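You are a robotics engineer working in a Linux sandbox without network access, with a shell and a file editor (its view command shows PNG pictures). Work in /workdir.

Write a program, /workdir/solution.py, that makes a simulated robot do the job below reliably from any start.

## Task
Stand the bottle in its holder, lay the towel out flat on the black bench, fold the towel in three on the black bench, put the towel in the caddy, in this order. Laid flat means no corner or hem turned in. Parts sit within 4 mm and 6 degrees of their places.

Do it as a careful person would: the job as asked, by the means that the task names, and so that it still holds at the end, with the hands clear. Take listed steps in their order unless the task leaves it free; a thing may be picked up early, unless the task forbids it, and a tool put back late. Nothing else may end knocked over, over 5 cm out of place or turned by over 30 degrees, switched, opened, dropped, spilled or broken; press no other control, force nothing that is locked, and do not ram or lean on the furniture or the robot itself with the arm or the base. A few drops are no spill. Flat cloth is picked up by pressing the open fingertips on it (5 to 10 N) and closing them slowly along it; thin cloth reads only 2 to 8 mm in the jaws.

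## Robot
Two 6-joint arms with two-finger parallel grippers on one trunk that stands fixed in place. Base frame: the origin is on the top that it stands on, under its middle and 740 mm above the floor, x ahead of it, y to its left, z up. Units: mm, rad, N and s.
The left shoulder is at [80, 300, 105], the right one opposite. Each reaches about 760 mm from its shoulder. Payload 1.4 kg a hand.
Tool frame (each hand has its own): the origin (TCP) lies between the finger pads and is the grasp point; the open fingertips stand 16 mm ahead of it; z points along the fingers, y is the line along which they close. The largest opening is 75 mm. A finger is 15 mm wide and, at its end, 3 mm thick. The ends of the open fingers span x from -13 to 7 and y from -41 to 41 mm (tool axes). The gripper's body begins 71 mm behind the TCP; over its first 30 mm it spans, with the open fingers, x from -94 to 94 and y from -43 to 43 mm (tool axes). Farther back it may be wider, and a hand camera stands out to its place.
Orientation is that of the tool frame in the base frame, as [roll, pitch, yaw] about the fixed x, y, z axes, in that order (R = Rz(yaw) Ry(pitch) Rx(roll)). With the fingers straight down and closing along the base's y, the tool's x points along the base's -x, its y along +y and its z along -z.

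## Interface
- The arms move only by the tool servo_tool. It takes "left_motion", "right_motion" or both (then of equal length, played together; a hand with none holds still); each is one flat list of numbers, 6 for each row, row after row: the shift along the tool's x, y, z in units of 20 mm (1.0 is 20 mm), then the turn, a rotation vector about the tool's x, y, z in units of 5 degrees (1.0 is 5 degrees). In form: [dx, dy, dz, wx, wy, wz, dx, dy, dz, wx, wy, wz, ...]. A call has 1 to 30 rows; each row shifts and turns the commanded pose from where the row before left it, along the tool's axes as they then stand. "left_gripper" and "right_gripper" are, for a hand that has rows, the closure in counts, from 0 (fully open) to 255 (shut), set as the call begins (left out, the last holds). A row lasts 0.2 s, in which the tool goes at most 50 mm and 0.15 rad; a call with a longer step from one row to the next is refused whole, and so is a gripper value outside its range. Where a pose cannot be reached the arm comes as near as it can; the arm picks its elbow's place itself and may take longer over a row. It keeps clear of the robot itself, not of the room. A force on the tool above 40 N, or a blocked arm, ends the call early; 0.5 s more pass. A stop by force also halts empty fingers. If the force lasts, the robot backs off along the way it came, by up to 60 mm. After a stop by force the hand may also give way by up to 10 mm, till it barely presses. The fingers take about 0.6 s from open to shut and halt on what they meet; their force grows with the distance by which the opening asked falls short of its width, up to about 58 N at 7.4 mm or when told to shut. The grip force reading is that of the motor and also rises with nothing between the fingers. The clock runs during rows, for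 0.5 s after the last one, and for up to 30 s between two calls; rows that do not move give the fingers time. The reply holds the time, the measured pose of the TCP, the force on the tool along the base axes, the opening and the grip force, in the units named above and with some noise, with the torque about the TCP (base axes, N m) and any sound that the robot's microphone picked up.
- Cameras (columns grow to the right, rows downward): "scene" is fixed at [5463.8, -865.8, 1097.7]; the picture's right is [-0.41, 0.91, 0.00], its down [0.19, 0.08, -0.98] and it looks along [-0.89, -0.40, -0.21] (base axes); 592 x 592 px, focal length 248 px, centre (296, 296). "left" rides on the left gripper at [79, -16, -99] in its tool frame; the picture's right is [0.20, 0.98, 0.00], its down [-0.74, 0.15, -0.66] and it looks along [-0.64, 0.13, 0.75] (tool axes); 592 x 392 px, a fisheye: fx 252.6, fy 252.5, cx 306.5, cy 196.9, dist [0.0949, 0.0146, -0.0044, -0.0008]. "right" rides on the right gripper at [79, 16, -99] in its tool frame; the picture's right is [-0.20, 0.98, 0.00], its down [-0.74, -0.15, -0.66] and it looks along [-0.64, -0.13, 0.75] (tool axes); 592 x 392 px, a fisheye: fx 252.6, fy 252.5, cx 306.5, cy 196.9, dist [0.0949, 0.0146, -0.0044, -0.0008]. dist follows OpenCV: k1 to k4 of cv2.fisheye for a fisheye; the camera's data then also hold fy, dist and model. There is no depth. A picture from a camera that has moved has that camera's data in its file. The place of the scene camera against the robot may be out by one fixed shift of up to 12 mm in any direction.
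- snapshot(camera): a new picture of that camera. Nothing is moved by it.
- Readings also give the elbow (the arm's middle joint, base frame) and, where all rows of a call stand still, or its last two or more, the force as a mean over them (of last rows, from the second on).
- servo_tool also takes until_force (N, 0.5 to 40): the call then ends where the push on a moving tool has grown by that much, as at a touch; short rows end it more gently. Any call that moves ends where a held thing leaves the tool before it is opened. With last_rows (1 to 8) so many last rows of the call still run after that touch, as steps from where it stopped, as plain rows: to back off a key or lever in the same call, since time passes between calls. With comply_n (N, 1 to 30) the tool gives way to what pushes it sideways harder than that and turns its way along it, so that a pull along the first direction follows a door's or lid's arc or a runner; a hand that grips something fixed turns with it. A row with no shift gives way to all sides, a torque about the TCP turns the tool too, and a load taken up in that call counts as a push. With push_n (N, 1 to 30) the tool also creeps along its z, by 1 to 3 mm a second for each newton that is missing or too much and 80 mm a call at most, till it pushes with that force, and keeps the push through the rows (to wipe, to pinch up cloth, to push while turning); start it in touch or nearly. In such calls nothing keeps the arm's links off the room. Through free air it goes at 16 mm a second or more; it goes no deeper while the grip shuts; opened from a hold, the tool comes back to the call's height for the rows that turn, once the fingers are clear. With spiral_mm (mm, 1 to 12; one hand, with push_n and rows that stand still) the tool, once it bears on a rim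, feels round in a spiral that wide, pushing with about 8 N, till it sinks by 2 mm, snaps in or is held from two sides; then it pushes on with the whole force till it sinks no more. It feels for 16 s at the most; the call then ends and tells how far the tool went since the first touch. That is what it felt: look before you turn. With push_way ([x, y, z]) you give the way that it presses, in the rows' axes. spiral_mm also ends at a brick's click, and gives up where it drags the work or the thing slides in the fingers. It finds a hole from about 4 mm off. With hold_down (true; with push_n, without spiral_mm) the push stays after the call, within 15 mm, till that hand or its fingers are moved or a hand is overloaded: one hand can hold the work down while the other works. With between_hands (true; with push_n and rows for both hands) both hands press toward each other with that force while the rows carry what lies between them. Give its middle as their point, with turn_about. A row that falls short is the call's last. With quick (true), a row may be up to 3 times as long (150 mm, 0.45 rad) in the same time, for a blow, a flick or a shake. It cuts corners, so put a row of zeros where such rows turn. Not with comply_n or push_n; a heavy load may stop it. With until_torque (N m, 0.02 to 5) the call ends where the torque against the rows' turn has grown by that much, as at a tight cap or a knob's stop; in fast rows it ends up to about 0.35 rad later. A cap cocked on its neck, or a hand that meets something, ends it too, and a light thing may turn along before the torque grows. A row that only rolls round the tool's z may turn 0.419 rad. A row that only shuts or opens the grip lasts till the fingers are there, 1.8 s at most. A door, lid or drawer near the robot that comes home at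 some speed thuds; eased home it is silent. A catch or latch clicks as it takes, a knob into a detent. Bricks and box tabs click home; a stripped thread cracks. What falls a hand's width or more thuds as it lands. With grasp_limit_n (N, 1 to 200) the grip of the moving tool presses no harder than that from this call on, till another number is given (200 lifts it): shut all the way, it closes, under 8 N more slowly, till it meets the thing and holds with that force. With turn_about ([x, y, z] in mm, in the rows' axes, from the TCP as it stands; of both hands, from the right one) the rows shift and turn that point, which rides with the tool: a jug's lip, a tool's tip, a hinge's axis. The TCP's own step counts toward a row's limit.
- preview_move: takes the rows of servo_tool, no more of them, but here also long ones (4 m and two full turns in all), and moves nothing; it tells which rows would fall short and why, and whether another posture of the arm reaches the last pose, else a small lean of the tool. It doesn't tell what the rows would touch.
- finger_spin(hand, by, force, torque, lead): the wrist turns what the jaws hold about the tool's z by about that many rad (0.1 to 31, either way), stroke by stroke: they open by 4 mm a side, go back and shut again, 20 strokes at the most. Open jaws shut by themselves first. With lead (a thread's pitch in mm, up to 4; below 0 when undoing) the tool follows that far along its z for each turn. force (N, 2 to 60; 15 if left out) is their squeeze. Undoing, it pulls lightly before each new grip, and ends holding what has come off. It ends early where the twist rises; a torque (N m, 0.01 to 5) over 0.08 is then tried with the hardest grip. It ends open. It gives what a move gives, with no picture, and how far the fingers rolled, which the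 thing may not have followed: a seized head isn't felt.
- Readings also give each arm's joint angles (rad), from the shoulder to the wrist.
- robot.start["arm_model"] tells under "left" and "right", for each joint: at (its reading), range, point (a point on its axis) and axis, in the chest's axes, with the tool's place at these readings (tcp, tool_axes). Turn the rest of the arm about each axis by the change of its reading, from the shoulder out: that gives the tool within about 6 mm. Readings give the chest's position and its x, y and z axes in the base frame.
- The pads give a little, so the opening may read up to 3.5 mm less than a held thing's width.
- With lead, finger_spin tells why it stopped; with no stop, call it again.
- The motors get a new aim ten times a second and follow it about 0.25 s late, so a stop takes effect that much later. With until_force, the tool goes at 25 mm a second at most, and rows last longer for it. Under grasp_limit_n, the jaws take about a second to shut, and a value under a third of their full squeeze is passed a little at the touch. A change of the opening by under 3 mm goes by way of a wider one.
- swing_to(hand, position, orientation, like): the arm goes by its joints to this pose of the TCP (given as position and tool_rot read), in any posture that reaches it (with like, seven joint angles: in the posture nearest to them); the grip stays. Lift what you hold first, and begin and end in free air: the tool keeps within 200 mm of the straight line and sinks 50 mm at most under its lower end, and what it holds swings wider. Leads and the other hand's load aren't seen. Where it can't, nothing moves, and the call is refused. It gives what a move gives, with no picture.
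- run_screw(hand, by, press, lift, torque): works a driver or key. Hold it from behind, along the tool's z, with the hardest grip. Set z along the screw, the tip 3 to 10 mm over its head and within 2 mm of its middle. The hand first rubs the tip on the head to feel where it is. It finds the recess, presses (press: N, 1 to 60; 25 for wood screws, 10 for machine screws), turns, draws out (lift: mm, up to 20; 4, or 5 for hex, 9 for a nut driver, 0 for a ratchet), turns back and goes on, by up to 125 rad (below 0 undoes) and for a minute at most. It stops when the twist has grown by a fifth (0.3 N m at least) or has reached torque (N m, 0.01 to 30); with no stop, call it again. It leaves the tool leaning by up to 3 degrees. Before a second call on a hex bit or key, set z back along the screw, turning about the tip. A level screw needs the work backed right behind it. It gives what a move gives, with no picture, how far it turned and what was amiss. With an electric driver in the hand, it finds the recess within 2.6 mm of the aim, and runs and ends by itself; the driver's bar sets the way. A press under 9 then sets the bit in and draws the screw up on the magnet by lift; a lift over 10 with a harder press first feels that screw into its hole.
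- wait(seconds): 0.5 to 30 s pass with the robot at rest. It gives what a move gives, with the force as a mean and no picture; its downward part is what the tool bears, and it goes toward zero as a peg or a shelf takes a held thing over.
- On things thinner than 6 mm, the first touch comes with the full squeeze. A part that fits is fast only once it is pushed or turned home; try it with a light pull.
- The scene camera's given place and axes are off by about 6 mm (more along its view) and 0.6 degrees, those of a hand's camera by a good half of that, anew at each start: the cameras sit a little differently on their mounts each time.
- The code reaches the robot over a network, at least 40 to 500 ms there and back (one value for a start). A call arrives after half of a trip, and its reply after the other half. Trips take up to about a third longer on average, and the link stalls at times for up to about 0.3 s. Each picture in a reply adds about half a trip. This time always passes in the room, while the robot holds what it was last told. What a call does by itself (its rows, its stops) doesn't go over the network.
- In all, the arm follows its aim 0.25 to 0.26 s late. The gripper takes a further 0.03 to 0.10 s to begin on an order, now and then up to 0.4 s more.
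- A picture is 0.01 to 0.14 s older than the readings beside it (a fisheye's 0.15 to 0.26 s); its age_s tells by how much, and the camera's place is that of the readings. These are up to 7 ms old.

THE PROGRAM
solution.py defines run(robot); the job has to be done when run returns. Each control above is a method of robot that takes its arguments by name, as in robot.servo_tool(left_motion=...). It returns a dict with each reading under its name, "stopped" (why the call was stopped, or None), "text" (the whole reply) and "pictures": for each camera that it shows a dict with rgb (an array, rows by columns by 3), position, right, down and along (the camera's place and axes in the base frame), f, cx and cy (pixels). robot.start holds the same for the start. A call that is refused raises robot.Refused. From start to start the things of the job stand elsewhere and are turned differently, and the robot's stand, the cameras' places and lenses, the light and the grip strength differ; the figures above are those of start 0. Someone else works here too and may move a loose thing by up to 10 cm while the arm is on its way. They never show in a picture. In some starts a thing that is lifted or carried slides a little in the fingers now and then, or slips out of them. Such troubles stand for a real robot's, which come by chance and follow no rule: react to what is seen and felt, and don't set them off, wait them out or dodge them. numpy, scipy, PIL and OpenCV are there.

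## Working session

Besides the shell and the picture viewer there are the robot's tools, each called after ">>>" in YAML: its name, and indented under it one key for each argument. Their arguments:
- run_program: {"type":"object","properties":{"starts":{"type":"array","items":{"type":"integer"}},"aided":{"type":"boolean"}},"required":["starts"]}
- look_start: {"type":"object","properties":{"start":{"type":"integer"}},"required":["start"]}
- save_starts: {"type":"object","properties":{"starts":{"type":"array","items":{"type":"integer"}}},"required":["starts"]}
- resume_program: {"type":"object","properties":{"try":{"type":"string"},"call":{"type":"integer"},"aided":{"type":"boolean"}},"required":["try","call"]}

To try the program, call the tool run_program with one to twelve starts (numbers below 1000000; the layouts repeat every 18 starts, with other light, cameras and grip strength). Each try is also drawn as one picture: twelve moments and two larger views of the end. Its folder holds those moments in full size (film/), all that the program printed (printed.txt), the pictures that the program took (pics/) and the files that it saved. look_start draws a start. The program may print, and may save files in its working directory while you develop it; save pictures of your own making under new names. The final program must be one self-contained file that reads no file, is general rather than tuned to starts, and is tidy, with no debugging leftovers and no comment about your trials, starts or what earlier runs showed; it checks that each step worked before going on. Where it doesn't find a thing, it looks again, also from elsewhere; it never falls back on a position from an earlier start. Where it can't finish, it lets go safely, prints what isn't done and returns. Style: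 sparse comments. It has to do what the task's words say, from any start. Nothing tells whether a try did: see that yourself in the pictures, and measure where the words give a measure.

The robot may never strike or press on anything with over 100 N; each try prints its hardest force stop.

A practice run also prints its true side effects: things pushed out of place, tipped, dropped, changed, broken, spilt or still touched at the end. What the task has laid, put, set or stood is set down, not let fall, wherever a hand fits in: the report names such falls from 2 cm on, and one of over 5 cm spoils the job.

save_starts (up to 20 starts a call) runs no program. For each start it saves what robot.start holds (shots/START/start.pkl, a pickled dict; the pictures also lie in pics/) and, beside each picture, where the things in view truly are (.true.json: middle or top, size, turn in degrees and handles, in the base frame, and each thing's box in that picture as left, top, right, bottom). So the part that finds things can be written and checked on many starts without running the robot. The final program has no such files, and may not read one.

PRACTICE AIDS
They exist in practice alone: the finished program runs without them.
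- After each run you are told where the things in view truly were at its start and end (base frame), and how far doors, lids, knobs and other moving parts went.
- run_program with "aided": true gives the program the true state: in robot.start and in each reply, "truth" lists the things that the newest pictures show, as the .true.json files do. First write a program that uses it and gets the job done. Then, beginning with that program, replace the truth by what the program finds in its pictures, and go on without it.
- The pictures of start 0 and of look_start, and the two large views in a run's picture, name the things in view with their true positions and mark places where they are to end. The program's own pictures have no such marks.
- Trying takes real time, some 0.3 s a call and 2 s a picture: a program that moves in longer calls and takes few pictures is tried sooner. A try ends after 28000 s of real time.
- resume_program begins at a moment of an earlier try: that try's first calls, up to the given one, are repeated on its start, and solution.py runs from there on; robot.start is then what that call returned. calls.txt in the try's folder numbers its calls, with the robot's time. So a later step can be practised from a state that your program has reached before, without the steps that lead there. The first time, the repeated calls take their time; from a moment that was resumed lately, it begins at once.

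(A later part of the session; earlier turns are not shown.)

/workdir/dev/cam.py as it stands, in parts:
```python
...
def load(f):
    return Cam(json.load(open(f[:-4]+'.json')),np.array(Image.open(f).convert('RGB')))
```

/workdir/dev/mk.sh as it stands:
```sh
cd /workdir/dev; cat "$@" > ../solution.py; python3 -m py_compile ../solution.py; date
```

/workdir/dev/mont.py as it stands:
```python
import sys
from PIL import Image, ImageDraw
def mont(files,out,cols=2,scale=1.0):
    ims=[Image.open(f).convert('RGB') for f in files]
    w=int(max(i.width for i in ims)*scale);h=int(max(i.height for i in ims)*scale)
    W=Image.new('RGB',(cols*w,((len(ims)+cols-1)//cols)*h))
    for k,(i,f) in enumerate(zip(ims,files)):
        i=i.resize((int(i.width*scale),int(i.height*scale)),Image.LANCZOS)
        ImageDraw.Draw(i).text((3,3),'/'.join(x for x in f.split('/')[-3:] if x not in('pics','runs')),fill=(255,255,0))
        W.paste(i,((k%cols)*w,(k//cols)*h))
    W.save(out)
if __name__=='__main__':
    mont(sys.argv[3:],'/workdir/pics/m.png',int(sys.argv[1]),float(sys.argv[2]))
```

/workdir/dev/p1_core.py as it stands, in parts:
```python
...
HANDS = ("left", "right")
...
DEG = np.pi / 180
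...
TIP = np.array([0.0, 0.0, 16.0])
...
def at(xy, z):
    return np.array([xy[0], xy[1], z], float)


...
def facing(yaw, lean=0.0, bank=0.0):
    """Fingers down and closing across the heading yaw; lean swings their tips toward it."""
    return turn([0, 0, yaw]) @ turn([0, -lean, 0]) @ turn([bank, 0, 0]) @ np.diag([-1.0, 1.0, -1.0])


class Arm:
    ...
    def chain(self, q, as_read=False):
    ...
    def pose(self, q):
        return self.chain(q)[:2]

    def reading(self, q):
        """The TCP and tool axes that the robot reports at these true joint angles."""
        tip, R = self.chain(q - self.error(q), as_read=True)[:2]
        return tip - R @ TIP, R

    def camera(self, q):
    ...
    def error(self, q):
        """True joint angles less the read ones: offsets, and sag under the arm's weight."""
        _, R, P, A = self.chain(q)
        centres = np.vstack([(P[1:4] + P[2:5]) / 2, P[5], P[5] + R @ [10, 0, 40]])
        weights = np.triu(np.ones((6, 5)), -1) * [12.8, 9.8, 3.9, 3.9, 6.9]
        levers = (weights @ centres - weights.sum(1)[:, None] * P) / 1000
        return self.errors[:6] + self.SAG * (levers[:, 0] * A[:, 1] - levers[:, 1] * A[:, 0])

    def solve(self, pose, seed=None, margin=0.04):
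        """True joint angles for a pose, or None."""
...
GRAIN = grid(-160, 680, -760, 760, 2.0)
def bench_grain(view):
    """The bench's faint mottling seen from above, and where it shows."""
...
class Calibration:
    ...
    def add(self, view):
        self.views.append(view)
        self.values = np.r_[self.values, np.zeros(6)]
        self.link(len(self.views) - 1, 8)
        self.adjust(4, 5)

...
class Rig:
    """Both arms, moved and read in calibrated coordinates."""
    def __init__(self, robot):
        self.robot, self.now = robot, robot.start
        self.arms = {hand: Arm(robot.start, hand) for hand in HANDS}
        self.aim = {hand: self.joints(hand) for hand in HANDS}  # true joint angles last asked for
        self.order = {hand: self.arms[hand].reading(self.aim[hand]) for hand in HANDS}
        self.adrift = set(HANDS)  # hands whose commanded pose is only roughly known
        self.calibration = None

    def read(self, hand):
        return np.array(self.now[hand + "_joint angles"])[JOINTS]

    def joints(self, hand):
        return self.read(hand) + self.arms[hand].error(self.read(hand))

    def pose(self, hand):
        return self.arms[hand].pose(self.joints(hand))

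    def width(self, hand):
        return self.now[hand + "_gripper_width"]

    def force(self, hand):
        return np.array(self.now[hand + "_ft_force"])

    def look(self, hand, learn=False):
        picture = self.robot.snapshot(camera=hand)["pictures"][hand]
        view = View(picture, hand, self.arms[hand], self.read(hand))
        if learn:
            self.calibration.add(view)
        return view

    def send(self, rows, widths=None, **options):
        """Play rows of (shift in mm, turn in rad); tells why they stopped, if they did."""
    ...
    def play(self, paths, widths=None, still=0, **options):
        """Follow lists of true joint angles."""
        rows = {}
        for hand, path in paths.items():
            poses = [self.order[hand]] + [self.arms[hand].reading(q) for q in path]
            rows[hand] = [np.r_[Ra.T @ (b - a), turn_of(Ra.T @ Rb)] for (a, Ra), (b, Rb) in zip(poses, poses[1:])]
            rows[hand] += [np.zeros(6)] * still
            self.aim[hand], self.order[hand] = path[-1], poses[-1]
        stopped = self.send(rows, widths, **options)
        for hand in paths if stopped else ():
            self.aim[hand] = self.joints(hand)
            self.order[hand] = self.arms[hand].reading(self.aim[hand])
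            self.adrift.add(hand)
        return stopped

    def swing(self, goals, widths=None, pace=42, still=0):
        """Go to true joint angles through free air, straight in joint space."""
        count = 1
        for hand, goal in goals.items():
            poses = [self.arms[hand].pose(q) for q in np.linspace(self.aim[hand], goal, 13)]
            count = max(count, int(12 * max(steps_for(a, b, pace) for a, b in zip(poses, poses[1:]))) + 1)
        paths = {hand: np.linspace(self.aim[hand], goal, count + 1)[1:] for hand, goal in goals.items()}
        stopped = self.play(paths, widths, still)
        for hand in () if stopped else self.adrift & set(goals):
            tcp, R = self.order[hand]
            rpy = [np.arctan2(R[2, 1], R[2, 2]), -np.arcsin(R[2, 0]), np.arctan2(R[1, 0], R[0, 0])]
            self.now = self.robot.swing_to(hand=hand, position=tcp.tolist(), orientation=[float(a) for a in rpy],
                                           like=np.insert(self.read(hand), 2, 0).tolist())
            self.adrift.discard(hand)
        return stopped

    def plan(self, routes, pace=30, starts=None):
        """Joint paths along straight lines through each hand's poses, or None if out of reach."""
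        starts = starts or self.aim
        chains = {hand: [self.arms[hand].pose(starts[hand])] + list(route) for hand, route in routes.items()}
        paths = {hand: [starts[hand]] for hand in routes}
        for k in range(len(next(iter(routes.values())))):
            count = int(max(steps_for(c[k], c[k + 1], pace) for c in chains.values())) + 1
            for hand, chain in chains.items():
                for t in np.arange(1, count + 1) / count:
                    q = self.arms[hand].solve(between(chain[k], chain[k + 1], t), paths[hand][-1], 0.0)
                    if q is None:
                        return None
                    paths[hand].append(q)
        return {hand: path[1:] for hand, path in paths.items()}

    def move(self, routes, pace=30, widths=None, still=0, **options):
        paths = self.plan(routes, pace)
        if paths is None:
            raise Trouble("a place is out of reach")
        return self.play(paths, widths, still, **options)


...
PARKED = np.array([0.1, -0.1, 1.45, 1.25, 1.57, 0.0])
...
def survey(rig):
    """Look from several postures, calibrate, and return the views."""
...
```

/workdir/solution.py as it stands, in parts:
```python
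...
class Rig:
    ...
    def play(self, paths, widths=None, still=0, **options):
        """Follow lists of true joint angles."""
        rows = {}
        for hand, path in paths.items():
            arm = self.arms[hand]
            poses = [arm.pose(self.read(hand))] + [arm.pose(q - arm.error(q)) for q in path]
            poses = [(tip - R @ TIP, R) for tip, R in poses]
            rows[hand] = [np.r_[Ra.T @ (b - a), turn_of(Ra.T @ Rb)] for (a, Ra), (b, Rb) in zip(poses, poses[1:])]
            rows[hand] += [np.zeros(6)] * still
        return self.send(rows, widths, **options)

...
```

```bash
cd /workdir; ls runs runs/006_start4 runs/006_start4/pics; cat runs/006_start4/calls.txt | head -50; cat shots/4/pics/000_left.true.json 2>/dev/null | head -c 2500; ls shots/4 shots/4/*
```

```text
runs:
002_start1
003_start4
004_start4
005_start0
005_start4
006_start4

runs/006_start4:
calls.txt
film
film.png
log.pkl
pics
printed.txt
solution.py
state.pkl

runs/006_start4/pics:
000_left.json
000_left.png
000_right.json
000_right.png
000_scene.json
000_scene.png
004_left.json
004_left.png
005_right.json
005_right.png
008_left.json
008_left.png
009_right.json
009_right.png
012_left.json
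012_left.png
013_right.json
013_right.png
016_left.json
016_left.png
017_right.json
017_right.png
020_left.json
020_left.png
021_right.json
021_right.png
053_left.json
053_left.png
063_left.json
063_left.png
065_left.json
065_left.png
068_left.json
068_left.png
070_left.json
070_left.png
072_left.json
072_left.png
1 1.8 s servo_tool
2 5.6 s servo_tool
3 6.0 s snapshot
4 6.6 s snapshot
5 10.8 s servo_tool
6 11.3 s snapshot
7 12.0 s snapshot
8 18.5 s servo_tool
9 19.0 s snapshot
10 19.5 s snapshot
11 26.0 s servo_tool
12 26.5 s snapshot
13 27.1 s snapshot
14 31.1 s servo_tool
15 31.6 s snapshot
16 32.3 s snapshot
17 36.0 s servo_tool
18 43.9 s servo_tool
19 44.9 s servo_tool
20 46.1 s servo_tool
21 47.2 s servo_tool
22 48.3 s servo_tool
23 49.4 s servo_tool
24 50.5 s servo_tool
25 51.5 s servo_tool
26 52.7 s servo_tool
27 53.9 s servo_tool
28 55.0 s servo_tool
29 56.1 s servo_tool
30 57.2 s servo_tool
31 59.0 s servo_tool
32 60.5 s servo_tool
33 62.0 s servo_tool
34 63.6 s servo_tool
35 65.1 s servo_tool
36 66.6 s servo_tool
37 68.1 s servo_tool
38 69.6 s servo_tool
39 71.1 s servo_tool
40 72.7 s servo_tool
41 74.3 s servo_tool
42 74.6 s snapshot
43 75.9 s servo_tool
44 78.2 s servo_tool
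45 79.7 s servo_tool
46 82.1 s servo_tool
47 83.7 s servo_tool
48 84.8 s servo_tool
49 86.2 s servo_tool
50 86.6 s snapshot
{"time_s": 0.0, "things": [{"name": "lens cleaner bottle", "centre": [220.0, -204.0, 53.0], "size": [42.0, 42.0, 106.0], "yaw": -42.0, "tilt": 0, "foot_top_z": [0.0, 106.0]}, {"name": "towel", "centre": [311.0, 50.0, 12.0], "corners": [[397.0, -31.0, 1.0], [403.0, 99.0, 30.0], [196.0, 131.0, 10.0], [199.0, -56.0, 1.0]], "top_z": 45.0, "own_corners": [[397.0, -31.0, 1.0], [381.0, 57.0, 1.0], [199.0, 90.0, 1.0], [199.0, -56.0, 1.0]], "lies_open": 0.4, "box": [-15, -112, 172, 131]}, {"name": "black bench", "top": [175.0, 250.0, 0.0], "size": [1280.0, 700.0], "yaw": 90.0}, {"name": "caddy", "top": [315.0, 550.0, 4.0], "size": [153.0, 344.0], "yaw": 90.0}, {"name": "caddy", "centre": [315.0, 580.0, 21.0], "size": [220.0, 350.0, 42.0], "yaw": 90.0, "tilt": 0, "foot_top_z": [0.0, 42.0], "box": [387, -117, 630, 257]}]}shots/4/start.pkl

shots/4:
pics
start.pkl

shots/4/pics:
000_left.json
000_left.png
000_left.true.json
000_right.json
000_right.png
000_right.true.json
000_scene.json
000_scene.png
000_scene.true.json
```

View /workdir/start0/pics/000_left.png

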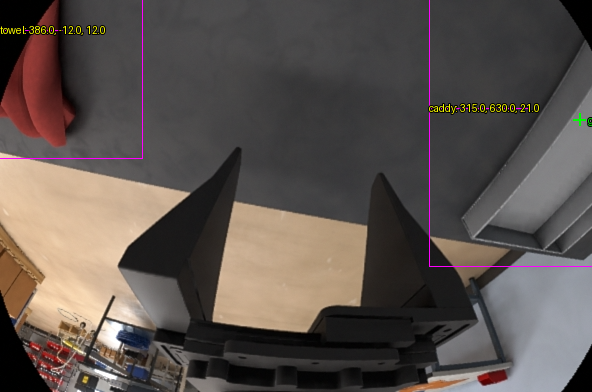

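```bash
cd /workdir/dev; df -h /workdir | tail -1; cat > devlib.py <<'EOF'


import pickle, time, os, traceback, gzip
np.set_printoptions(precision=1,suppress=True,linewidth=170)
class Spy:
    def __init__(s,robot,offset=0):
        s._r=robot; s.start=robot.start; s.Refused=robot.Refused; s.log=[('start',{},robot.start)]; s.offset=offset
    def n(s): return len(s.log)-1+s.offset
    def __getattr__(s,name):
        def f(**kw):
            t=time.time(); r=getattr(s._r,name)(**kw); r['_real']=time.time()-t; s.log.append((name,kw,r))
            if r.get('stopped'): print('   [stopped]',s.n(),r['stopped'])
            return r
        return f
def thing(rig,name,key='centre'):
    for _,_,r in rig.robot.log[::-1]:
        for t in r.get('truth') or []:
            if name in t['name'] and key in t: return t
def show(rig,h,tag=''):
    p,R=rig.pose(h); print(f'#{rig.robot.n()} t={rig.now["clock"]} {tag} {h} tip',p,'z',(R[:,2]*100),'F',rig.force(h),'w',rig.width(h),rig.now[h+'_gripper_force'])
def tw(rig,tag=''):
    t=thing(rig,'towel')
    if t: print(f'#{rig.robot.n()}',tag,'TOWEL',t['centre'],np.array(t['own_corners']).astype(int).tolist(),'open',t['lies_open'],'top',t['top_z'])
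    return t
class _P(pickle.Pickler):
    def persistent_id(s,o):
        if isinstance(o,Spy): return 'SPY'
        if isinstance(o,type) and globals().get(o.__name__) is o: return o.__name__
        if isinstance(o,np.ndarray) and o.shape==GRAIN.shape[:2]: return 'NONE'
def _load(path,spy):
    class U(pickle.Unpickler):
        def persistent_load(s,k): return spy if k=='SPY' else None if k=='NONE' else globals()[k]
    rig=U(open(path,'rb')).load()
    if rig.calibration: rig.calibration.grains=[bench_grain(v) for v in rig.calibration.views]
    return rig
def mark(rig,tag=''):
    print(f'== MARK {rig.robot.n()} t={rig.now["clock"]} {tag}')
    _P(open(f'state_{rig.robot.n()}.pkl','wb'),4).dump(rig)
def run(robot):
    if 'RESUME' in globals():
        spy=Spy(robot,RESUME[1]); rig=_load(f'/workdir/runs/{RESUME[0]}/state_{RESUME[1]}.pkl',spy)
        if 'left_position' in robot.start: rig.now=robot.start
    else: spy=Spy(robot); rig=Rig(spy)
    try: go(rig)
    except Exception: print(traceback.format_exc())
    finally:
        pickle.dump(spy.log,open('log.pkl','wb')); mark(rig,'end')
        print('real time in calls',round(sum(r.get('_real',0) for _,_,r in spy.log)))
EOF
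cat > t4.py <<'EOF'
def go(rig):
    rig.views=survey(rig)
    print('agreed',rig.calibration.agreed)
    for h in HANDS:
        print(h,rig.arms[h].errors/np.r_[[DEG]*6,1,1,1,[DEG]*3,1,1,1,[DEG]*3], 'joint miss deg',(rig.joints(h)-PARKED)/DEG)
EOF
sh mk.sh p1_core.py devlib.py t4.py
```

```text
/dev/vda        252G  1.9G   80G   3% /
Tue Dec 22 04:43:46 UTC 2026
```

>>> run_program:
  starts: [0,1,2,3,4,5,6,7,8,9,10,11]
  aided: true

```text
start 0: the program ran to its end; ended at 30 s after 19 calls; force stops 0; side effects: none; picture: runs/007_start0/film.png
truly, at the start (base frame, mm): towel middle [386.0, -12.0, 12.0], its own corners [[404.0, -58.0, 2.0], [459.0, -6.0, 1.0], [274.0, 15.0, 1.0], [295.0, -132.0, 1.0]], 36% lying open; black bench top [175.0, 300.0, 0.0], turned 90.0 degrees; caddy top [315.0, 600.0, 4.0], turned 90.0 degrees; caddy middle [315.0, 630.0, 21.0], turned 90.0 degrees
truly, at the end (base frame, mm): lens cleaner bottle middle [144.0, -23.0, 53.0], turned 108.0 degrees; towel middle [386.0, -12.0, 12.0], its own corners [[404.0, -58.0, 2.0], [459.0, -6.0, 1.0], [274.0, 15.0, 1.0], [295.0, -132.0, 1.0]], 36% lying open; black bench top [175.0, 300.0, 0.0], turned 90.0 degrees; caddy top [315.0, 600.0, 4.0], turned 90.0 degrees
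agreed 1025
left [ 0.5  0.2 -0.5 -2.8 -1.   1.2 -3.9 -0.6  3.4 -0.1 -0.2 -0.  -1.   1.7  6.  -0.1 -0.9 -0.1] joint miss deg [ 0.1  0.1  0.1 -3.2 -0.8  0.8]
right [-1.   0.1 -1.1  1.3  0.2  0.8 -0.4 -0.3 -0.7  0.4 -0.5  0.1  1.  -1.7 -0.3  0.1 -0.7 -0.1] joint miss deg [-0.8  0.1 -1.7  1.9  0.2  1. ]
== MARK 19 t=30.1 end
real time in calls 47

start 1: the program ran to its end; ended at 31 s after 19 calls; force stops 0; side effects: none; picture: runs/007_start1/film.png
truly, at the start (base frame, mm): lens cleaner bottle middle [81.0, -135.0, 53.0], turned 73.0 degrees; towel middle [292.0, -38.0, 18.0], its own corners [[319.0, -73.0, 4.0], [369.0, -13.0, 1.0], [189.0, 4.0, 1.0], [198.0, -153.0, 1.0]], 30% lying open; caddy top [265.0, 500.0, 4.0], turned 90.0 degrees; caddy middle [265.0, 530.0, 21.0], turned 90.0 degrees
truly, at the end (base frame, mm): lens cleaner bottle middle [81.0, -135.0, 53.0], turned 73.0 degrees; towel middle [292.0, -38.0, 18.0], its own corners [[319.0, -73.0, 4.0], [369.0, -13.0, 1.0], [189.0, 4.0, 1.0], [198.0, -153.0, 1.0]], 30% lying open; black bench top [125.0, 200.0, 0.0], turned 90.0 degrees; caddy top [265.0, 500.0, 4.0], turned 90.0 degrees; caddy middle [265.0, 530.0, 21.0], turned 90.0 degrees
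agreed 821
left [-0.7 -0.  -0.9  1.6 -1.  -0.3 -1.7  1.4  1.4  0.  -0.3 -0.   0.9  1.1 -1.6  0.1 -0.8  0.1] joint miss deg [-1.  -0.2 -1.3  1.8 -0.6 -0.5]
right [ 0.6 -0.2 -1.6  0.5  0.4  1.4  4.1 -0.1 -2.3 -0.2 -0.4  0.1 -0.9 -1.1 -0.2 -0.1 -0.5  0.1] joint miss deg [ 0.9 -0.5 -1.7  0.8  0.2  1.8]
== MARK 19 t=31.1 end
real time in calls 53

start 2: the program ran to its end; ended at 30 s after 19 calls; force stops 0; side effects: none; picture: runs/007_start2/film.png
truly, at the start (base frame, mm): lens cleaner bottle middle [423.0, 70.0, 53.0], turned 75.0 degrees; towel middle [119.0, -116.0, 14.0], its own corners [[84.0, -51.0, 1.0], [49.0, -119.0, 1.0], [236.0, -140.0, 1.0], [206.0, -3.0, 1.0]], 35% lying open; black bench top [275.0, -300.0, 0.0], turned -90.0 degrees; caddy top [135.0, -600.0, 4.0], turned -90.0 degrees; caddy middle [135.0, -630.0, 21.0], turned -90.0 degrees
truly, at the end (base frame, mm): lens cleaner bottle middle [423.0, 70.0, 53.0], turned 75.0 degrees; towel middle [119.0, -116.0, 14.0], its own corners [[84.0, -51.0, 1.0], [49.0, -119.0, 1.0], [236.0, -140.0, 1.0], [206.0, -3.0, 1.0]], 35% lying open; black bench top [275.0, -300.0, 0.0], turned -90.0 degrees; caddy top [135.0, -600.0, 4.0], turned -90.0 degrees
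agreed 1244
left [ 0.5 -0.5 -1.4 -2.  -1.3 -0.6 -1.6 -2.1  4.1 -0.1 -0.3  0.1 -1.  -1.   0.9  0.1 -0.4 -0.1] joint miss deg [ 1.  -0.3 -2.3 -1.3 -0.7 -0.2]
right [-0.9  0.4 -1.2  1.6  1.1 -2.3  5.7  1.4 -0.7  0.2 -0.3 -0.2  1.   1.   0.  -0.1 -1.2 -0.1] joint miss deg [-1.2  0.7 -2.7  2.7  0.4 -2.4]
== MARK 19 t=30.4 end
real time in calls 49

start 3: the program ran to its end; ended at 35 s after 19 calls; force stops 0; side effects: none; picture: runs/007_start3/film.png
truly, at the start (base frame, mm): towel middle [292.0, -21.0, 15.0], its own corners [[326.0, -70.0, 3.0], [370.0, -13.0, 1.0], [182.0, 22.0, 1.0], [166.0, -104.0, 1.0]], 35% lying open; black bench top [75.0, 250.0, 0.0], turned 90.0 degrees; caddy top [215.0, 550.0, 4.0], turned 90.0 degrees; caddy middle [215.0, 580.0, 21.0], turned 90.0 degrees
truly, at the end (base frame, mm): lens cleaner bottle middle [107.0, -145.0, 53.0], turned -100.0 degrees; towel middle [292.0, -21.0, 15.0], its own corners [[326.0, -70.0, 3.0], [370.0, -13.0, 1.0], [182.0, 22.0, 1.0], [166.0, -104.0, 1.0]], 35% lying open; black bench top [75.0, 250.0, 0.0], turned 90.0 degrees; caddy top [215.0, 550.0, 4.0], turned 90.0 degrees; caddy middle [215.0, 580.0, 21.0], turned 90.0 degrees
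agreed 624
left [-0.3  0.6 -2.7 -2.4 -1.8 -2.3 -1.7  0.4  4.7 -0.2 -0.4  0.2 -0.7  3.4  5.6 -0.7 -0.4  0. ] joint miss deg [-0.7  0.4 -3.  -2.1 -1.9 -2.9]
right [-1.4 -0.2 -1.8 -1.9 -1.5  0.4 -3.7  3.3 -0.6 -0.1  0.2 -0.1  0.7 -3.4  2.8 -0.3 -0.5 -0.2] joint miss deg [-1.2 -0.3 -2.2 -1.3 -1.8  0.9]
== MARK 19 t=34.8 end
real time in calls 50

start 4: the program ran to its end; ended at 38 s after 19 calls; force stops 0; side effects: none; picture: runs/007_start4/film.png
truly, at the start (base frame, mm): lens cleaner bottle middle [220.0, -204.0, 53.0], turned -42.0 degrees; towel middle [311.0, 50.0, 12.0], its own corners [[397.0, -31.0, 1.0], [381.0, 57.0, 1.0], [199.0, 90.0, 1.0], [199.0, -56.0, 1.0]], 40% lying open; black bench top [175.0, 250.0, 0.0], turned 90.0 degrees; caddy top [315.0, 550.0, 4.0], turned 90.0 degrees; caddy middle [315.0, 580.0, 21.0], turned 90.0 degrees
truly, at the end (base frame, mm): lens cleaner bottle middle [220.0, -204.0, 53.0], turned -42.0 degrees; towel middle [311.0, 50.0, 12.0], its own corners [[397.0, -31.0, 1.0], [381.0, 57.0, 1.0], [199.0, 90.0, 1.0], [199.0, -56.0, 1.0]], 40% lying open; black bench top [175.0, 250.0, 0.0], turned 90.0 degrees; caddy top [315.0, 550.0, 4.0], turned 90.0 degrees; caddy middle [315.0, 580.0, 21.0], turned 90.0 degrees
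agreed 1035
left [-0.4 -0.4 -1.2 -1.1 -1.3 -1.5  2.5  0.3 -2.5 -0.3 -0.2  0.1  0.5 -0.5  1.7 -0.1 -0.2  0. ] joint miss deg [-0.6 -0.7 -1.3 -0.8 -0.9 -1.7]
right [ 0.4 -0.3 -0.9 -1.4  2.  -0.9 -3.8  0.5 -1.5  0.  -0.  -0.1 -0.5  0.5  1.9  0.1 -0.5  0. ] joint miss deg [ 0.8 -0.5 -1.2 -1.   2.1 -0.4]
== MARK 19 t=37.8 end
real time in calls 61

start 5: the program ran to its end; ended at 35 s after 19 calls; force stops 0; side effects: none; picture: runs/007_start5/film.png
truly, at the start (base frame, mm): lens cleaner bottle middle [422.0, 44.0, 53.0], turned -133.0 degrees; towel middle [147.0, -73.0, 16.0], its own corners [[115.0, -23.0, 3.0], [58.0, -72.0, 1.0], [248.0, -126.0, 1.0], [253.0, 22.0, 2.0]], 34% lying open; black bench top [275.0, -300.0, 0.0], turned -90.0 degrees; caddy top [135.0, -600.0, 4.0], turned -90.0 degrees; caddy middle [135.0, -630.0, 21.0], turned -90.0 degrees
truly, at the end (base frame, mm): lens cleaner bottle middle [422.0, 44.0, 53.0], turned -133.0 degrees; towel middle [147.0, -73.0, 16.0], its own corners [[115.0, -23.0, 3.0], [58.0, -72.0, 1.0], [248.0, -126.0, 1.0], [253.0, 22.0, 2.0]], 34% lying open; black bench top [275.0, -300.0, 0.0], turned -90.0 degrees; caddy top [135.0, -600.0, 4.0], turned -90.0 degrees
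agreed 1209
left [ 0.3  0.1 -1.5  2.1 -0.9 -0.9 -1.1  2.4  1.9  0.1 -0.2 -0.  -0.4  1.2 -3.5 -0.4 -0.6 -0. ] joint miss deg [-0.2 -0.1 -2.3  2.7 -0.6 -1.4]
right [-0.4  0.6 -1.4  3.8 -0.3  1.2  2.4  4.9 -3.  -0.2 -0.2 -0.1  0.4 -1.2 -1.5  0.  -1.  -0. ] joint miss deg [ 0.1  0.6 -2.1  4.4 -0.3  1.7]
== MARK 19 t=34.5 end
real time in calls 48

start 6: the program ran to its end; ended at 34 s after 19 calls; force stops 0; side effects: none; picture: runs/007_start6/film.png
truly, at the start (base frame, mm): towel middle [366.0, -135.0, 15.0], its own corners [[430.0, -158.0, 12.0], [433.0, -81.0, 1.0], [221.0, -106.0, 1.0], [310.0, -275.0, 2.0]], 33% lying open; black bench top [175.0, 150.0, 0.0], turned 90.0 degrees; caddy top [315.0, 450.0, 4.0], turned 90.0 degrees; caddy middle [315.0, 480.0, 21.0], turned 90.0 degrees
truly, at the end (base frame, mm): lens cleaner bottle middle [55.0, -95.0, 53.0], turned -58.0 degrees; towel middle [366.0, -135.0, 15.0], its own corners [[430.0, -158.0, 12.0], [433.0, -81.0, 1.0], [221.0, -106.0, 1.0], [310.0, -275.0, 2.0]], 33% lying open; black bench top [175.0, 150.0, 0.0], turned 90.0 degrees; caddy top [315.0, 450.0, 4.0], turned 90.0 degrees; caddy middle [315.0, 480.0, 21.0], turned 90.0 degrees
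agreed 1110
left [-0.2  0.8 -3.1 -3.3 -0.6 -0.2 -4.6  1.3  8.2 -0.6 -0.1 -0.  -0.1  2.1  3.5 -0.2 -0.4  0. ] joint miss deg [-0.6  0.8 -3.3 -3.  -0.6 -0.8]
right [-0.3  0.2 -1.9 -1.7  2.3  4.   0.1  3.8  0.8 -0.2 -0.5  0.1  0.1 -2.1  3.   0.1 -0.4 -0. ] joint miss deg [-0.  -0.2 -2.2 -1.1  2.1  4.3]
== MARK 19 t=34.2 end
real time in calls 57

start 7: the program ran to its end; ended at 34 s after 19 calls; force stops 0; side effects: none; picture: runs/007_start7/film.png
truly, at the start (base frame, mm): towel middle [239.0, -34.0, 13.0], its own corners [[261.0, -75.0, 6.0], [328.0, -27.0, 1.0], [154.0, 84.0, 3.0], [114.0, -118.0, 1.0]], 34% lying open; black bench top [75.0, 250.0, 0.0], turned 90.0 degrees; caddy top [215.0, 550.0, 4.0], turned 90.0 degrees; caddy middle [215.0, 580.0, 21.0], turned 90.0 degrees
truly, at the end (base frame, mm): lens cleaner bottle middle [58.0, -85.0, 53.0], turned 130.0 degrees; towel middle [239.0, -34.0, 13.0], its own corners [[261.0, -75.0, 6.0], [328.0, -27.0, 1.0], [154.0, 84.0, 3.0], [114.0, -118.0, 1.0]], 34% lying open; black bench top [75.0, 250.0, 0.0], turned 90.0 degrees; caddy top [215.0, 550.0, 4.0], turned 90.0 degrees; caddy middle [215.0, 580.0, 21.0], turned 90.0 degrees
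agreed 829
left [-0.3  0.1 -1.   0.3 -1.6  1.1  2.1  1.6 -1.1 -0.2 -0.1 -0.2  0.   2.9 -0.4  0.  -1.   0. ] joint miss deg [-0.3 -0.4 -1.   0.6 -1.1  1.3]
right [-0.3 -0.1 -0.9  0.7 -0.4  4.5 -2.6  3.6 -0.5  0.3 -0.2  0.2 -0.  -2.9  0.7  0.1 -0.6 -0. ] joint miss deg [-0.2 -0.5 -1.2  0.9 -0.6  4.8]
== MARK 19 t=33.9 end
real time in calls 51

start 8: the program ran to its end; ended at 35 s after 19 calls; force stops 0; side effects: none; picture: runs/007_start8/film.png
truly, at the start (base frame, mm): towel middle [210.0, 61.0, 14.0], its own corners [[244.0, 12.0, 9.0], [291.0, 69.0, 1.0], [102.0, 110.0, 1.0], [118.0, -50.0, 1.0]], 35% lying open; black bench top [125.0, 300.0, 0.0], turned 90.0 degrees; caddy top [265.0, 600.0, 4.0], turned 90.0 degrees; caddy middle [265.0, 630.0, 21.0], turned 90.0 degrees
truly, at the end (base frame, mm): towel middle [210.0, 61.0, 14.0], its own corners [[244.0, 12.0, 9.0], [291.0, 69.0, 1.0], [102.0, 110.0, 1.0], [118.0, -50.0, 1.0]], 35% lying open; black bench top [125.0, 300.0, 0.0], turned 90.0 degrees; caddy top [265.0, 600.0, 4.0], turned 90.0 degrees
agreed 1056
left [ 0.2 -0.3 -2.1 -1.4 -1.7  3.7 -3.3 -0.6 -0.3 -0.5 -0.2 -0.2 -0.7  2.2  1.1  0.1 -0.1 -0. ] joint miss deg [-0.3 -0.7 -1.9 -1.1 -1.5  3.2]
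right [-0.8  0.3 -0.9  0.6  0.2 -1.2  1.   1.9 -1.8  0.4 -0.5 -0.2  0.7 -2.2  1.8  0.1 -1.  -0.1] joint miss deg [-0.6 -0.3 -0.5  0.5 -0.2 -0.8]
== MARK 19 t=35.3 end
real time in calls 55

start 9: the program ran to its end; ended at 37 s after 19 calls; force stops 0; side effects: none; picture: runs/007_start9/film.png
truly, at the start (base frame, mm): towel middle [326.0, -79.0, 15.0], its own corners [[346.0, -102.0, 1.0], [410.0, -74.0, 1.0], [229.0, -32.0, 1.0], [194.0, -166.0, 1.0]], 36% lying open; black bench top [125.0, 200.0, 0.0], turned 90.0 degrees; caddy top [265.0, 500.0, 4.0], turned 90.0 degrees; caddy middle [265.0, 530.0, 21.0], turned 90.0 degrees
truly, at the end (base frame, mm): lens cleaner bottle middle [123.0, -136.0, 53.0], turned 77.0 degrees; towel middle [326.0, -79.0, 15.0], its own corners [[346.0, -102.0, 1.0], [410.0, -74.0, 1.0], [229.0, -32.0, 1.0], [194.0, -166.0, 1.0]], 36% lying open; black bench top [125.0, 200.0, 0.0], turned 90.0 degrees; caddy top [265.0, 500.0, 4.0], turned 90.0 degrees; caddy middle [265.0, 530.0, 21.0], turned 90.0 degrees
agreed 748
left [-0.7 -0.1 -1.1  1.6 -2.9  1.1  3.7 -0.7  1.2  0.2 -0.4 -0.1  0.3  1.1 -0.5 -0.1 -0.4  0.1] joint miss deg [-1.3 -0.  -1.5  1.7 -2.6  0.6]
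right [-0.3  0.1 -0.8  1.2 -0.4 -0.2 -9.3  0.2  3.  -0.  -0.  -0.1 -0.3 -1.1 -1.6  0.  -0.9 -0. ] joint miss deg [-0.4 -0.3 -0.8  1.4 -0.7  0.1]
== MARK 19 t=36.9 end
real time in calls 61

start 10: the program ran to its end; ended at 37 s after 19 calls; force stops 0; side effects: none; picture: runs/007_start10/film.png
truly, at the start (base frame, mm): towel middle [262.0, 47.0, 19.0], its own corners [[283.0, 6.0, 5.0], [338.0, 62.0, 1.0], [159.0, 78.0, 1.0], [157.0, -60.0, 1.0]], 33% lying open; black bench top [125.0, 300.0, 0.0], turned 90.0 degrees; caddy top [265.0, 600.0, 4.0], turned 90.0 degrees; caddy middle [265.0, 630.0, 21.0], turned 90.0 degrees
truly, at the end (base frame, mm): lens cleaner bottle middle [137.0, -140.0, 53.0], turned 78.0 degrees; towel middle [262.0, 47.0, 19.0], its own corners [[283.0, 6.0, 5.0], [338.0, 62.0, 1.0], [159.0, 78.0, 1.0], [157.0, -60.0, 1.0]], 33% lying open; black bench top [125.0, 300.0, 0.0], turned 90.0 degrees; caddy top [265.0, 600.0, 4.0], turned 90.0 degrees
agreed 880
left [ 1.2 -0.7 -1.4 -2.3  2.  -3.5 -3.7  0.4  0.4 -0.1 -0.1  0.3 -1.  -2.5  0.8 -0.2  0.1 -0.1] joint miss deg [ 1.3 -0.9 -1.3 -2.2  2.5 -3.6]
right [-0.3 -0.7 -1.1  0.5  1.8  2.1 -3.7 -3.3  0.5  0.1 -0.2  0.3  1.   2.5  0.8  0.1 -0.  -0. ] joint miss deg [-0.1 -0.7 -1.8  1.   1.4  2.5]
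== MARK 19 t=36.8 end
real time in calls 50

start 11: the program ran to its end; ended at 30 s after 19 calls; force stops 0; side effects: none; picture: runs/007_start11/film.png
truly, at the start (base frame, mm): towel middle [300.0, 84.0, 14.0], its own corners [[340.0, 62.0, 1.0], [380.0, 117.0, 1.0], [195.0, 112.0, 1.0], [205.0, -46.0, 1.0]], 36% lying open; black bench top [125.0, 300.0, 0.0], turned 90.0 degrees; caddy top [265.0, 600.0, 4.0], turned 90.0 degrees; caddy middle [265.0, 630.0, 21.0], turned 90.0 degrees
truly, at the end (base frame, mm): lens cleaner bottle middle [37.0, -118.0, 53.0], turned -120.0 degrees; towel middle [300.0, 84.0, 14.0], its own corners [[340.0, 62.0, 1.0], [380.0, 117.0, 1.0], [195.0, 112.0, 1.0], [205.0, -46.0, 1.0]], 36% lying open; black bench top [125.0, 300.0, 0.0], turned 90.0 degrees; caddy top [265.0, 600.0, 4.0], turned 90.0 degrees
agreed 1004
left [-0.6 -0.  -0.5  3.1 -0.7 -0.9 -0.5 -1.1 -0.9 -0.3 -0.1  0.1  1.1  1.1 -3.   0.2 -0.9  0.1] joint miss deg [-1.  -0.4 -0.5  3.4 -0.4 -1.1]
right [ 0.9 -0.4 -1.5  1.6  0.2  2.6  4.6  2.1 -0.4  0.  -0.3  0.1 -1.1 -1.1 -1.5 -0.  -0.2  0.1] joint miss deg [ 1.3 -0.8 -1.5  1.8  0.   3.1]
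== MARK 19 t=30.4 end
real time in calls 48
```

```bash
cd /workdir; ls runs/007_start11/pics | grep png; python3 dev/mont.py 3 0.9 $(ls runs/007_start11/pics/0*_left.png runs/007_start11/pics/0*_right.png | grep -v 000_ | sort -t_ -k3,3 -k2,2)
```

```text
000_left.png
000_right.png
000_scene.png
006_left.png
007_right.png
009_left.png
010_right.png
013_left.png
014_right.png
017_left.png
018_right.png
020_left.png
021_right.png
```

View /workdir/pics/m.png

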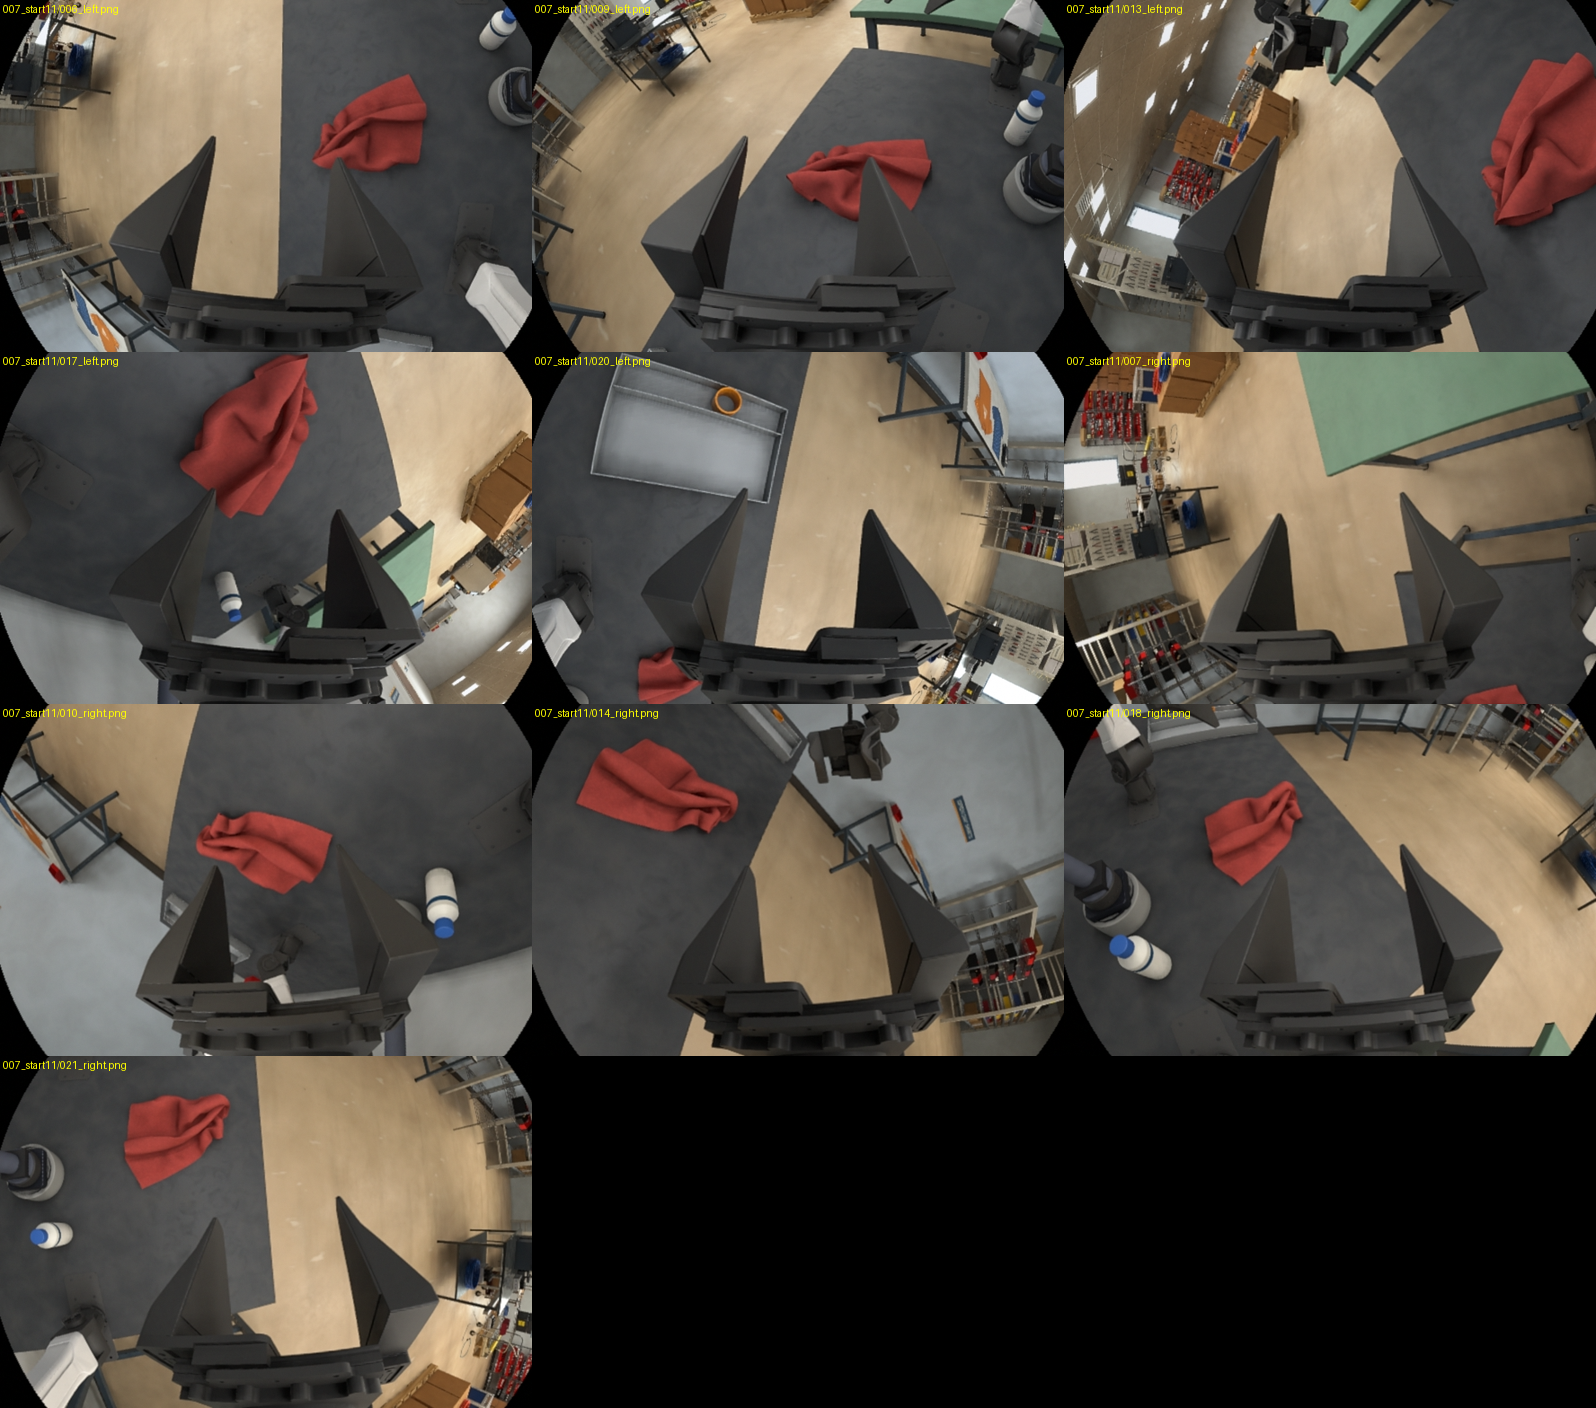

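```bash
cd /workdir/dev; python3 - <<'EOF'
s=open('p1_core.py').read()
s=s.replace('''        self.aim = {hand: self.joints(hand) for hand in HANDS}  # true joint angles last asked for
        self.order = {hand: self.arms[hand].reading(self.aim[hand]) for hand in HANDS}
''','''        self.sent = {hand: self.read(hand) for hand in HANDS}  # joint readings last asked for
''')
s=s.replace('''    def reading(self, q):
        """The TCP and tool axes that the robot reports at these true joint angles."""
        tip, R = self.chain(q - self.error(q), as_read=True)[:2]
        return tip - R @ TIP, R
''','''    def reported(self, read):
        """The TCP and tool axes that the robot reports at these joint readings."""
        tip, R = self.chain(read, as_read=True)[:2]
        return tip - R @ TIP, R
''')
s=s.replace('''    def pose(self, hand):
        return self.arms[hand].pose(self.joints(hand))
''','''    def aim(self, hand):
        return self.sent[hand] + self.arms[hand].error(self.sent[hand])

    def pose(self, hand):
        return self.arms[hand].pose(self.joints(hand))
''')
s=s.replace('''            poses = [self.order[hand]] + [self.arms[hand].reading(q) for q in path]
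''','''            arm = self.arms[hand]
            reads = [self.sent[hand]] + [q - arm.error(q) for q in path]
            poses = [arm.reported(read) for read in reads]
''')
s=s.replace('''            self.aim[hand], self.order[hand] = path[-1], poses[-1]
''','''            self.sent[hand] = reads[-1]
''')
s=s.replace('''            self.aim[hand] = self.joints(hand)
            self.order[hand] = self.arms[hand].reading(self.aim[hand])
''','''            self.sent[hand] = self.read(hand)
''')
s=s.replace('np.linspace(self.aim[hand], goal','np.linspace(self.aim(hand), goal')
s=s.replace('tcp, R = self.order[hand]','tcp, R = self.arms[hand].reported(self.sent[hand])')
s=s.replace('starts = starts or self.aim','starts = starts or {hand: self.aim(hand) for hand in routes}')
open('p1_core.py','w').write(s)
s=open('devlib.py').read()
s=s.replace("    if rig.calibration:","    if 'aim' in rig.__dict__:\n        aim=rig.__dict__.pop('aim'); rig.sent={h:aim[h]-(rig.arms[h].error(aim[h])-rig.arms[h].errors[:6]) for h in HANDS}\n    if rig.calibration:")
open('devlib.py','w').write(s)
EOF
grep -n "order\|\.aim" p1_core.py
cat > t5.py <<'EOF'
RESUME=('007_start11',19)
def go(rig):
    h='right'; o='left'; R=facing(0); p=np.array([215,-30.])
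    rig.swing({o:rig.arms[o].solve((at((290,120),90),facing(-100*DEG,20*DEG))), h:rig.arms[h].solve((at(p,80),R))},{h:40},still=2); show(rig,h,'hover')
    rig.look(h); tw(rig)
    rig.move({h:[(at(p,8),R)]},pace=15,still=2); show(rig,h,'z=8')
    mark(rig)
    rig.send({h:[[0]*6]*8},push_n=7); show(rig,h,'push7'); rig.look(h); rig.look(o)
    rig.send({h:[[0]*6]*8},{h:0},push_n=7); show(rig,h,'shut'); rig.look(h); rig.look(o); tw(rig)
    rig.sent[h]=rig.read(h)
    rig.move({h:[(at(p,60),R)]},pace=15,still=2); show(rig,h,'z=60'); rig.look(h); rig.look(o); tw(rig)
    rig.adrift.add(h)
    rig.swing({o:rig.arms[o].solve((at((300,280),200),facing(-90*DEG,50*DEG)))})
    rig.move({h:[(at((300,-30),200),facing(45*DEG,25*DEG))]},still=2); show(rig,h,'z=200'); rig.look(o); tw(rig)
    rig.move({h:[(at((330,-30),440),facing(45*DEG,62*DEG))]},still=6); show(rig,h,'z=440'); rig.look(o); rig.look(h); tw(rig)
EOF
sh mk.sh p1_core.py devlib.py t5.py
```

```text
403:            poses = [self.arms[hand].pose(q) for q in np.linspace(self.aim(hand), goal, 13)]
405:        paths = {hand: np.linspace(self.aim(hand), goal, count + 1)[1:] for hand, goal in goals.items()}
417:        starts = starts or {hand: self.aim(hand) for hand in routes}
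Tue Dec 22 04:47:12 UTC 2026
```

>>> resume_program:
  try: "007_start11"
  call: 19
  aided: true

```text
start 11: the program ran to its end; ended at 40 s after 12 calls; force stops 0; side effects: none; picture: runs/008_start11/film.png
truly, at the start (base frame, mm): towel middle [300.0, 84.0, 14.0], its own corners [[340.0, 62.0, 1.0], [380.0, 117.0, 1.0], [195.0, 112.0, 1.0], [205.0, -46.0, 1.0]], 36% lying open; black bench top [125.0, 300.0, 0.0], turned 90.0 degrees; caddy top [265.0, 600.0, 4.0], turned 90.0 degrees; caddy middle [265.0, 630.0, 21.0], turned 90.0 degrees
truly, at the end (base frame, mm): lens cleaner bottle middle [37.0, -118.0, 53.0], turned -120.0 degrees; towel middle [300.0, 84.0, 14.0], its own corners [[340.0, 62.0, 1.0], [380.0, 117.0, 1.0], [195.0, 112.0, 1.0], [205.0, -46.0, 1.0]], 36% lying open; black bench top [125.0, 300.0, 0.0], turned 90.0 degrees; caddy top [265.0, 600.0, 4.0], turned 90.0 degrees
#20 t=35.2 hover right tip [214.4 -30.2  82.1] z [   0.2    0.5 -100. ] F [-0.4 -1.1  0.3] w 39.9 0.0
#21  TOWEL [300.0, 84.0, 14.0] [[340, 62, 1], [380, 117, 1], [195, 112, 1], [205, -46, 1]] open 0.36 top 49.0
#22 t=36.3 z=8 right tip [215.4 -28.9  69.8] z [   0.5    0.9 -100. ] F [0.3 0.  1. ] w 39.9 0.3
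== MARK 22 t=36.3 
#23 t=37.1 push7 right tip [215.4 -28.9  69.8] z [   0.5    0.9 -100. ] F [-0.2 -0.1  1.5] w 39.9 0.0
#26 t=38.5 shut right tip [215.7 -29.6  68.3] z [   0.4    0.8 -100. ] F [-0.1 -0.7  2.2] w 0.0 45.9
#28  TOWEL [300.0, 84.0, 14.0] [[340, 62, 1], [380, 117, 1], [195, 112, 1], [205, -46, 1]] open 0.36 top 49.0
#29 t=39.5 z=60 right tip [215.7 -29.6  68.3] z [   0.4    0.8 -100. ] F [-0.4  0.4  1.2] w 0.0 45.7
#31  TOWEL [300.0, 84.0, 14.0] [[340, 62, 1], [380, 117, 1], [195, 112, 1], [205, -46, 1]] open 0.36 top 49.0
Traceback (most recent call last):
  File "solution.py", line 501, in run
    try: go(rig)
         ~~^^^^^
  File "solution.py", line 518, in go
    rig.swing({o:rig.arms[o].solve((at((300,280),200),facing(-90*DEG,50*DEG)))})
    ~~~~~~~~~^^^^^^^^^^^^^^^^^^^^^^^^^^^^^^^^^^^^^^^^^^^^^^^^^^^^^^^^^^^^^^^^^^^
  File "solution.py", line 403, in swing
    poses = [self.arms[hand].pose(q) for q in np.linspace(self.aim(hand), goal, 13)]
                                              ~~~~~~~~~~~^^^^^^^^^^^^^^^^^^^^^^^^^^
TypeError: unsupported operand type(s) for -: 'NoneType' and 'float'

== MARK 31 t=39.5 end
real time in calls 17
```

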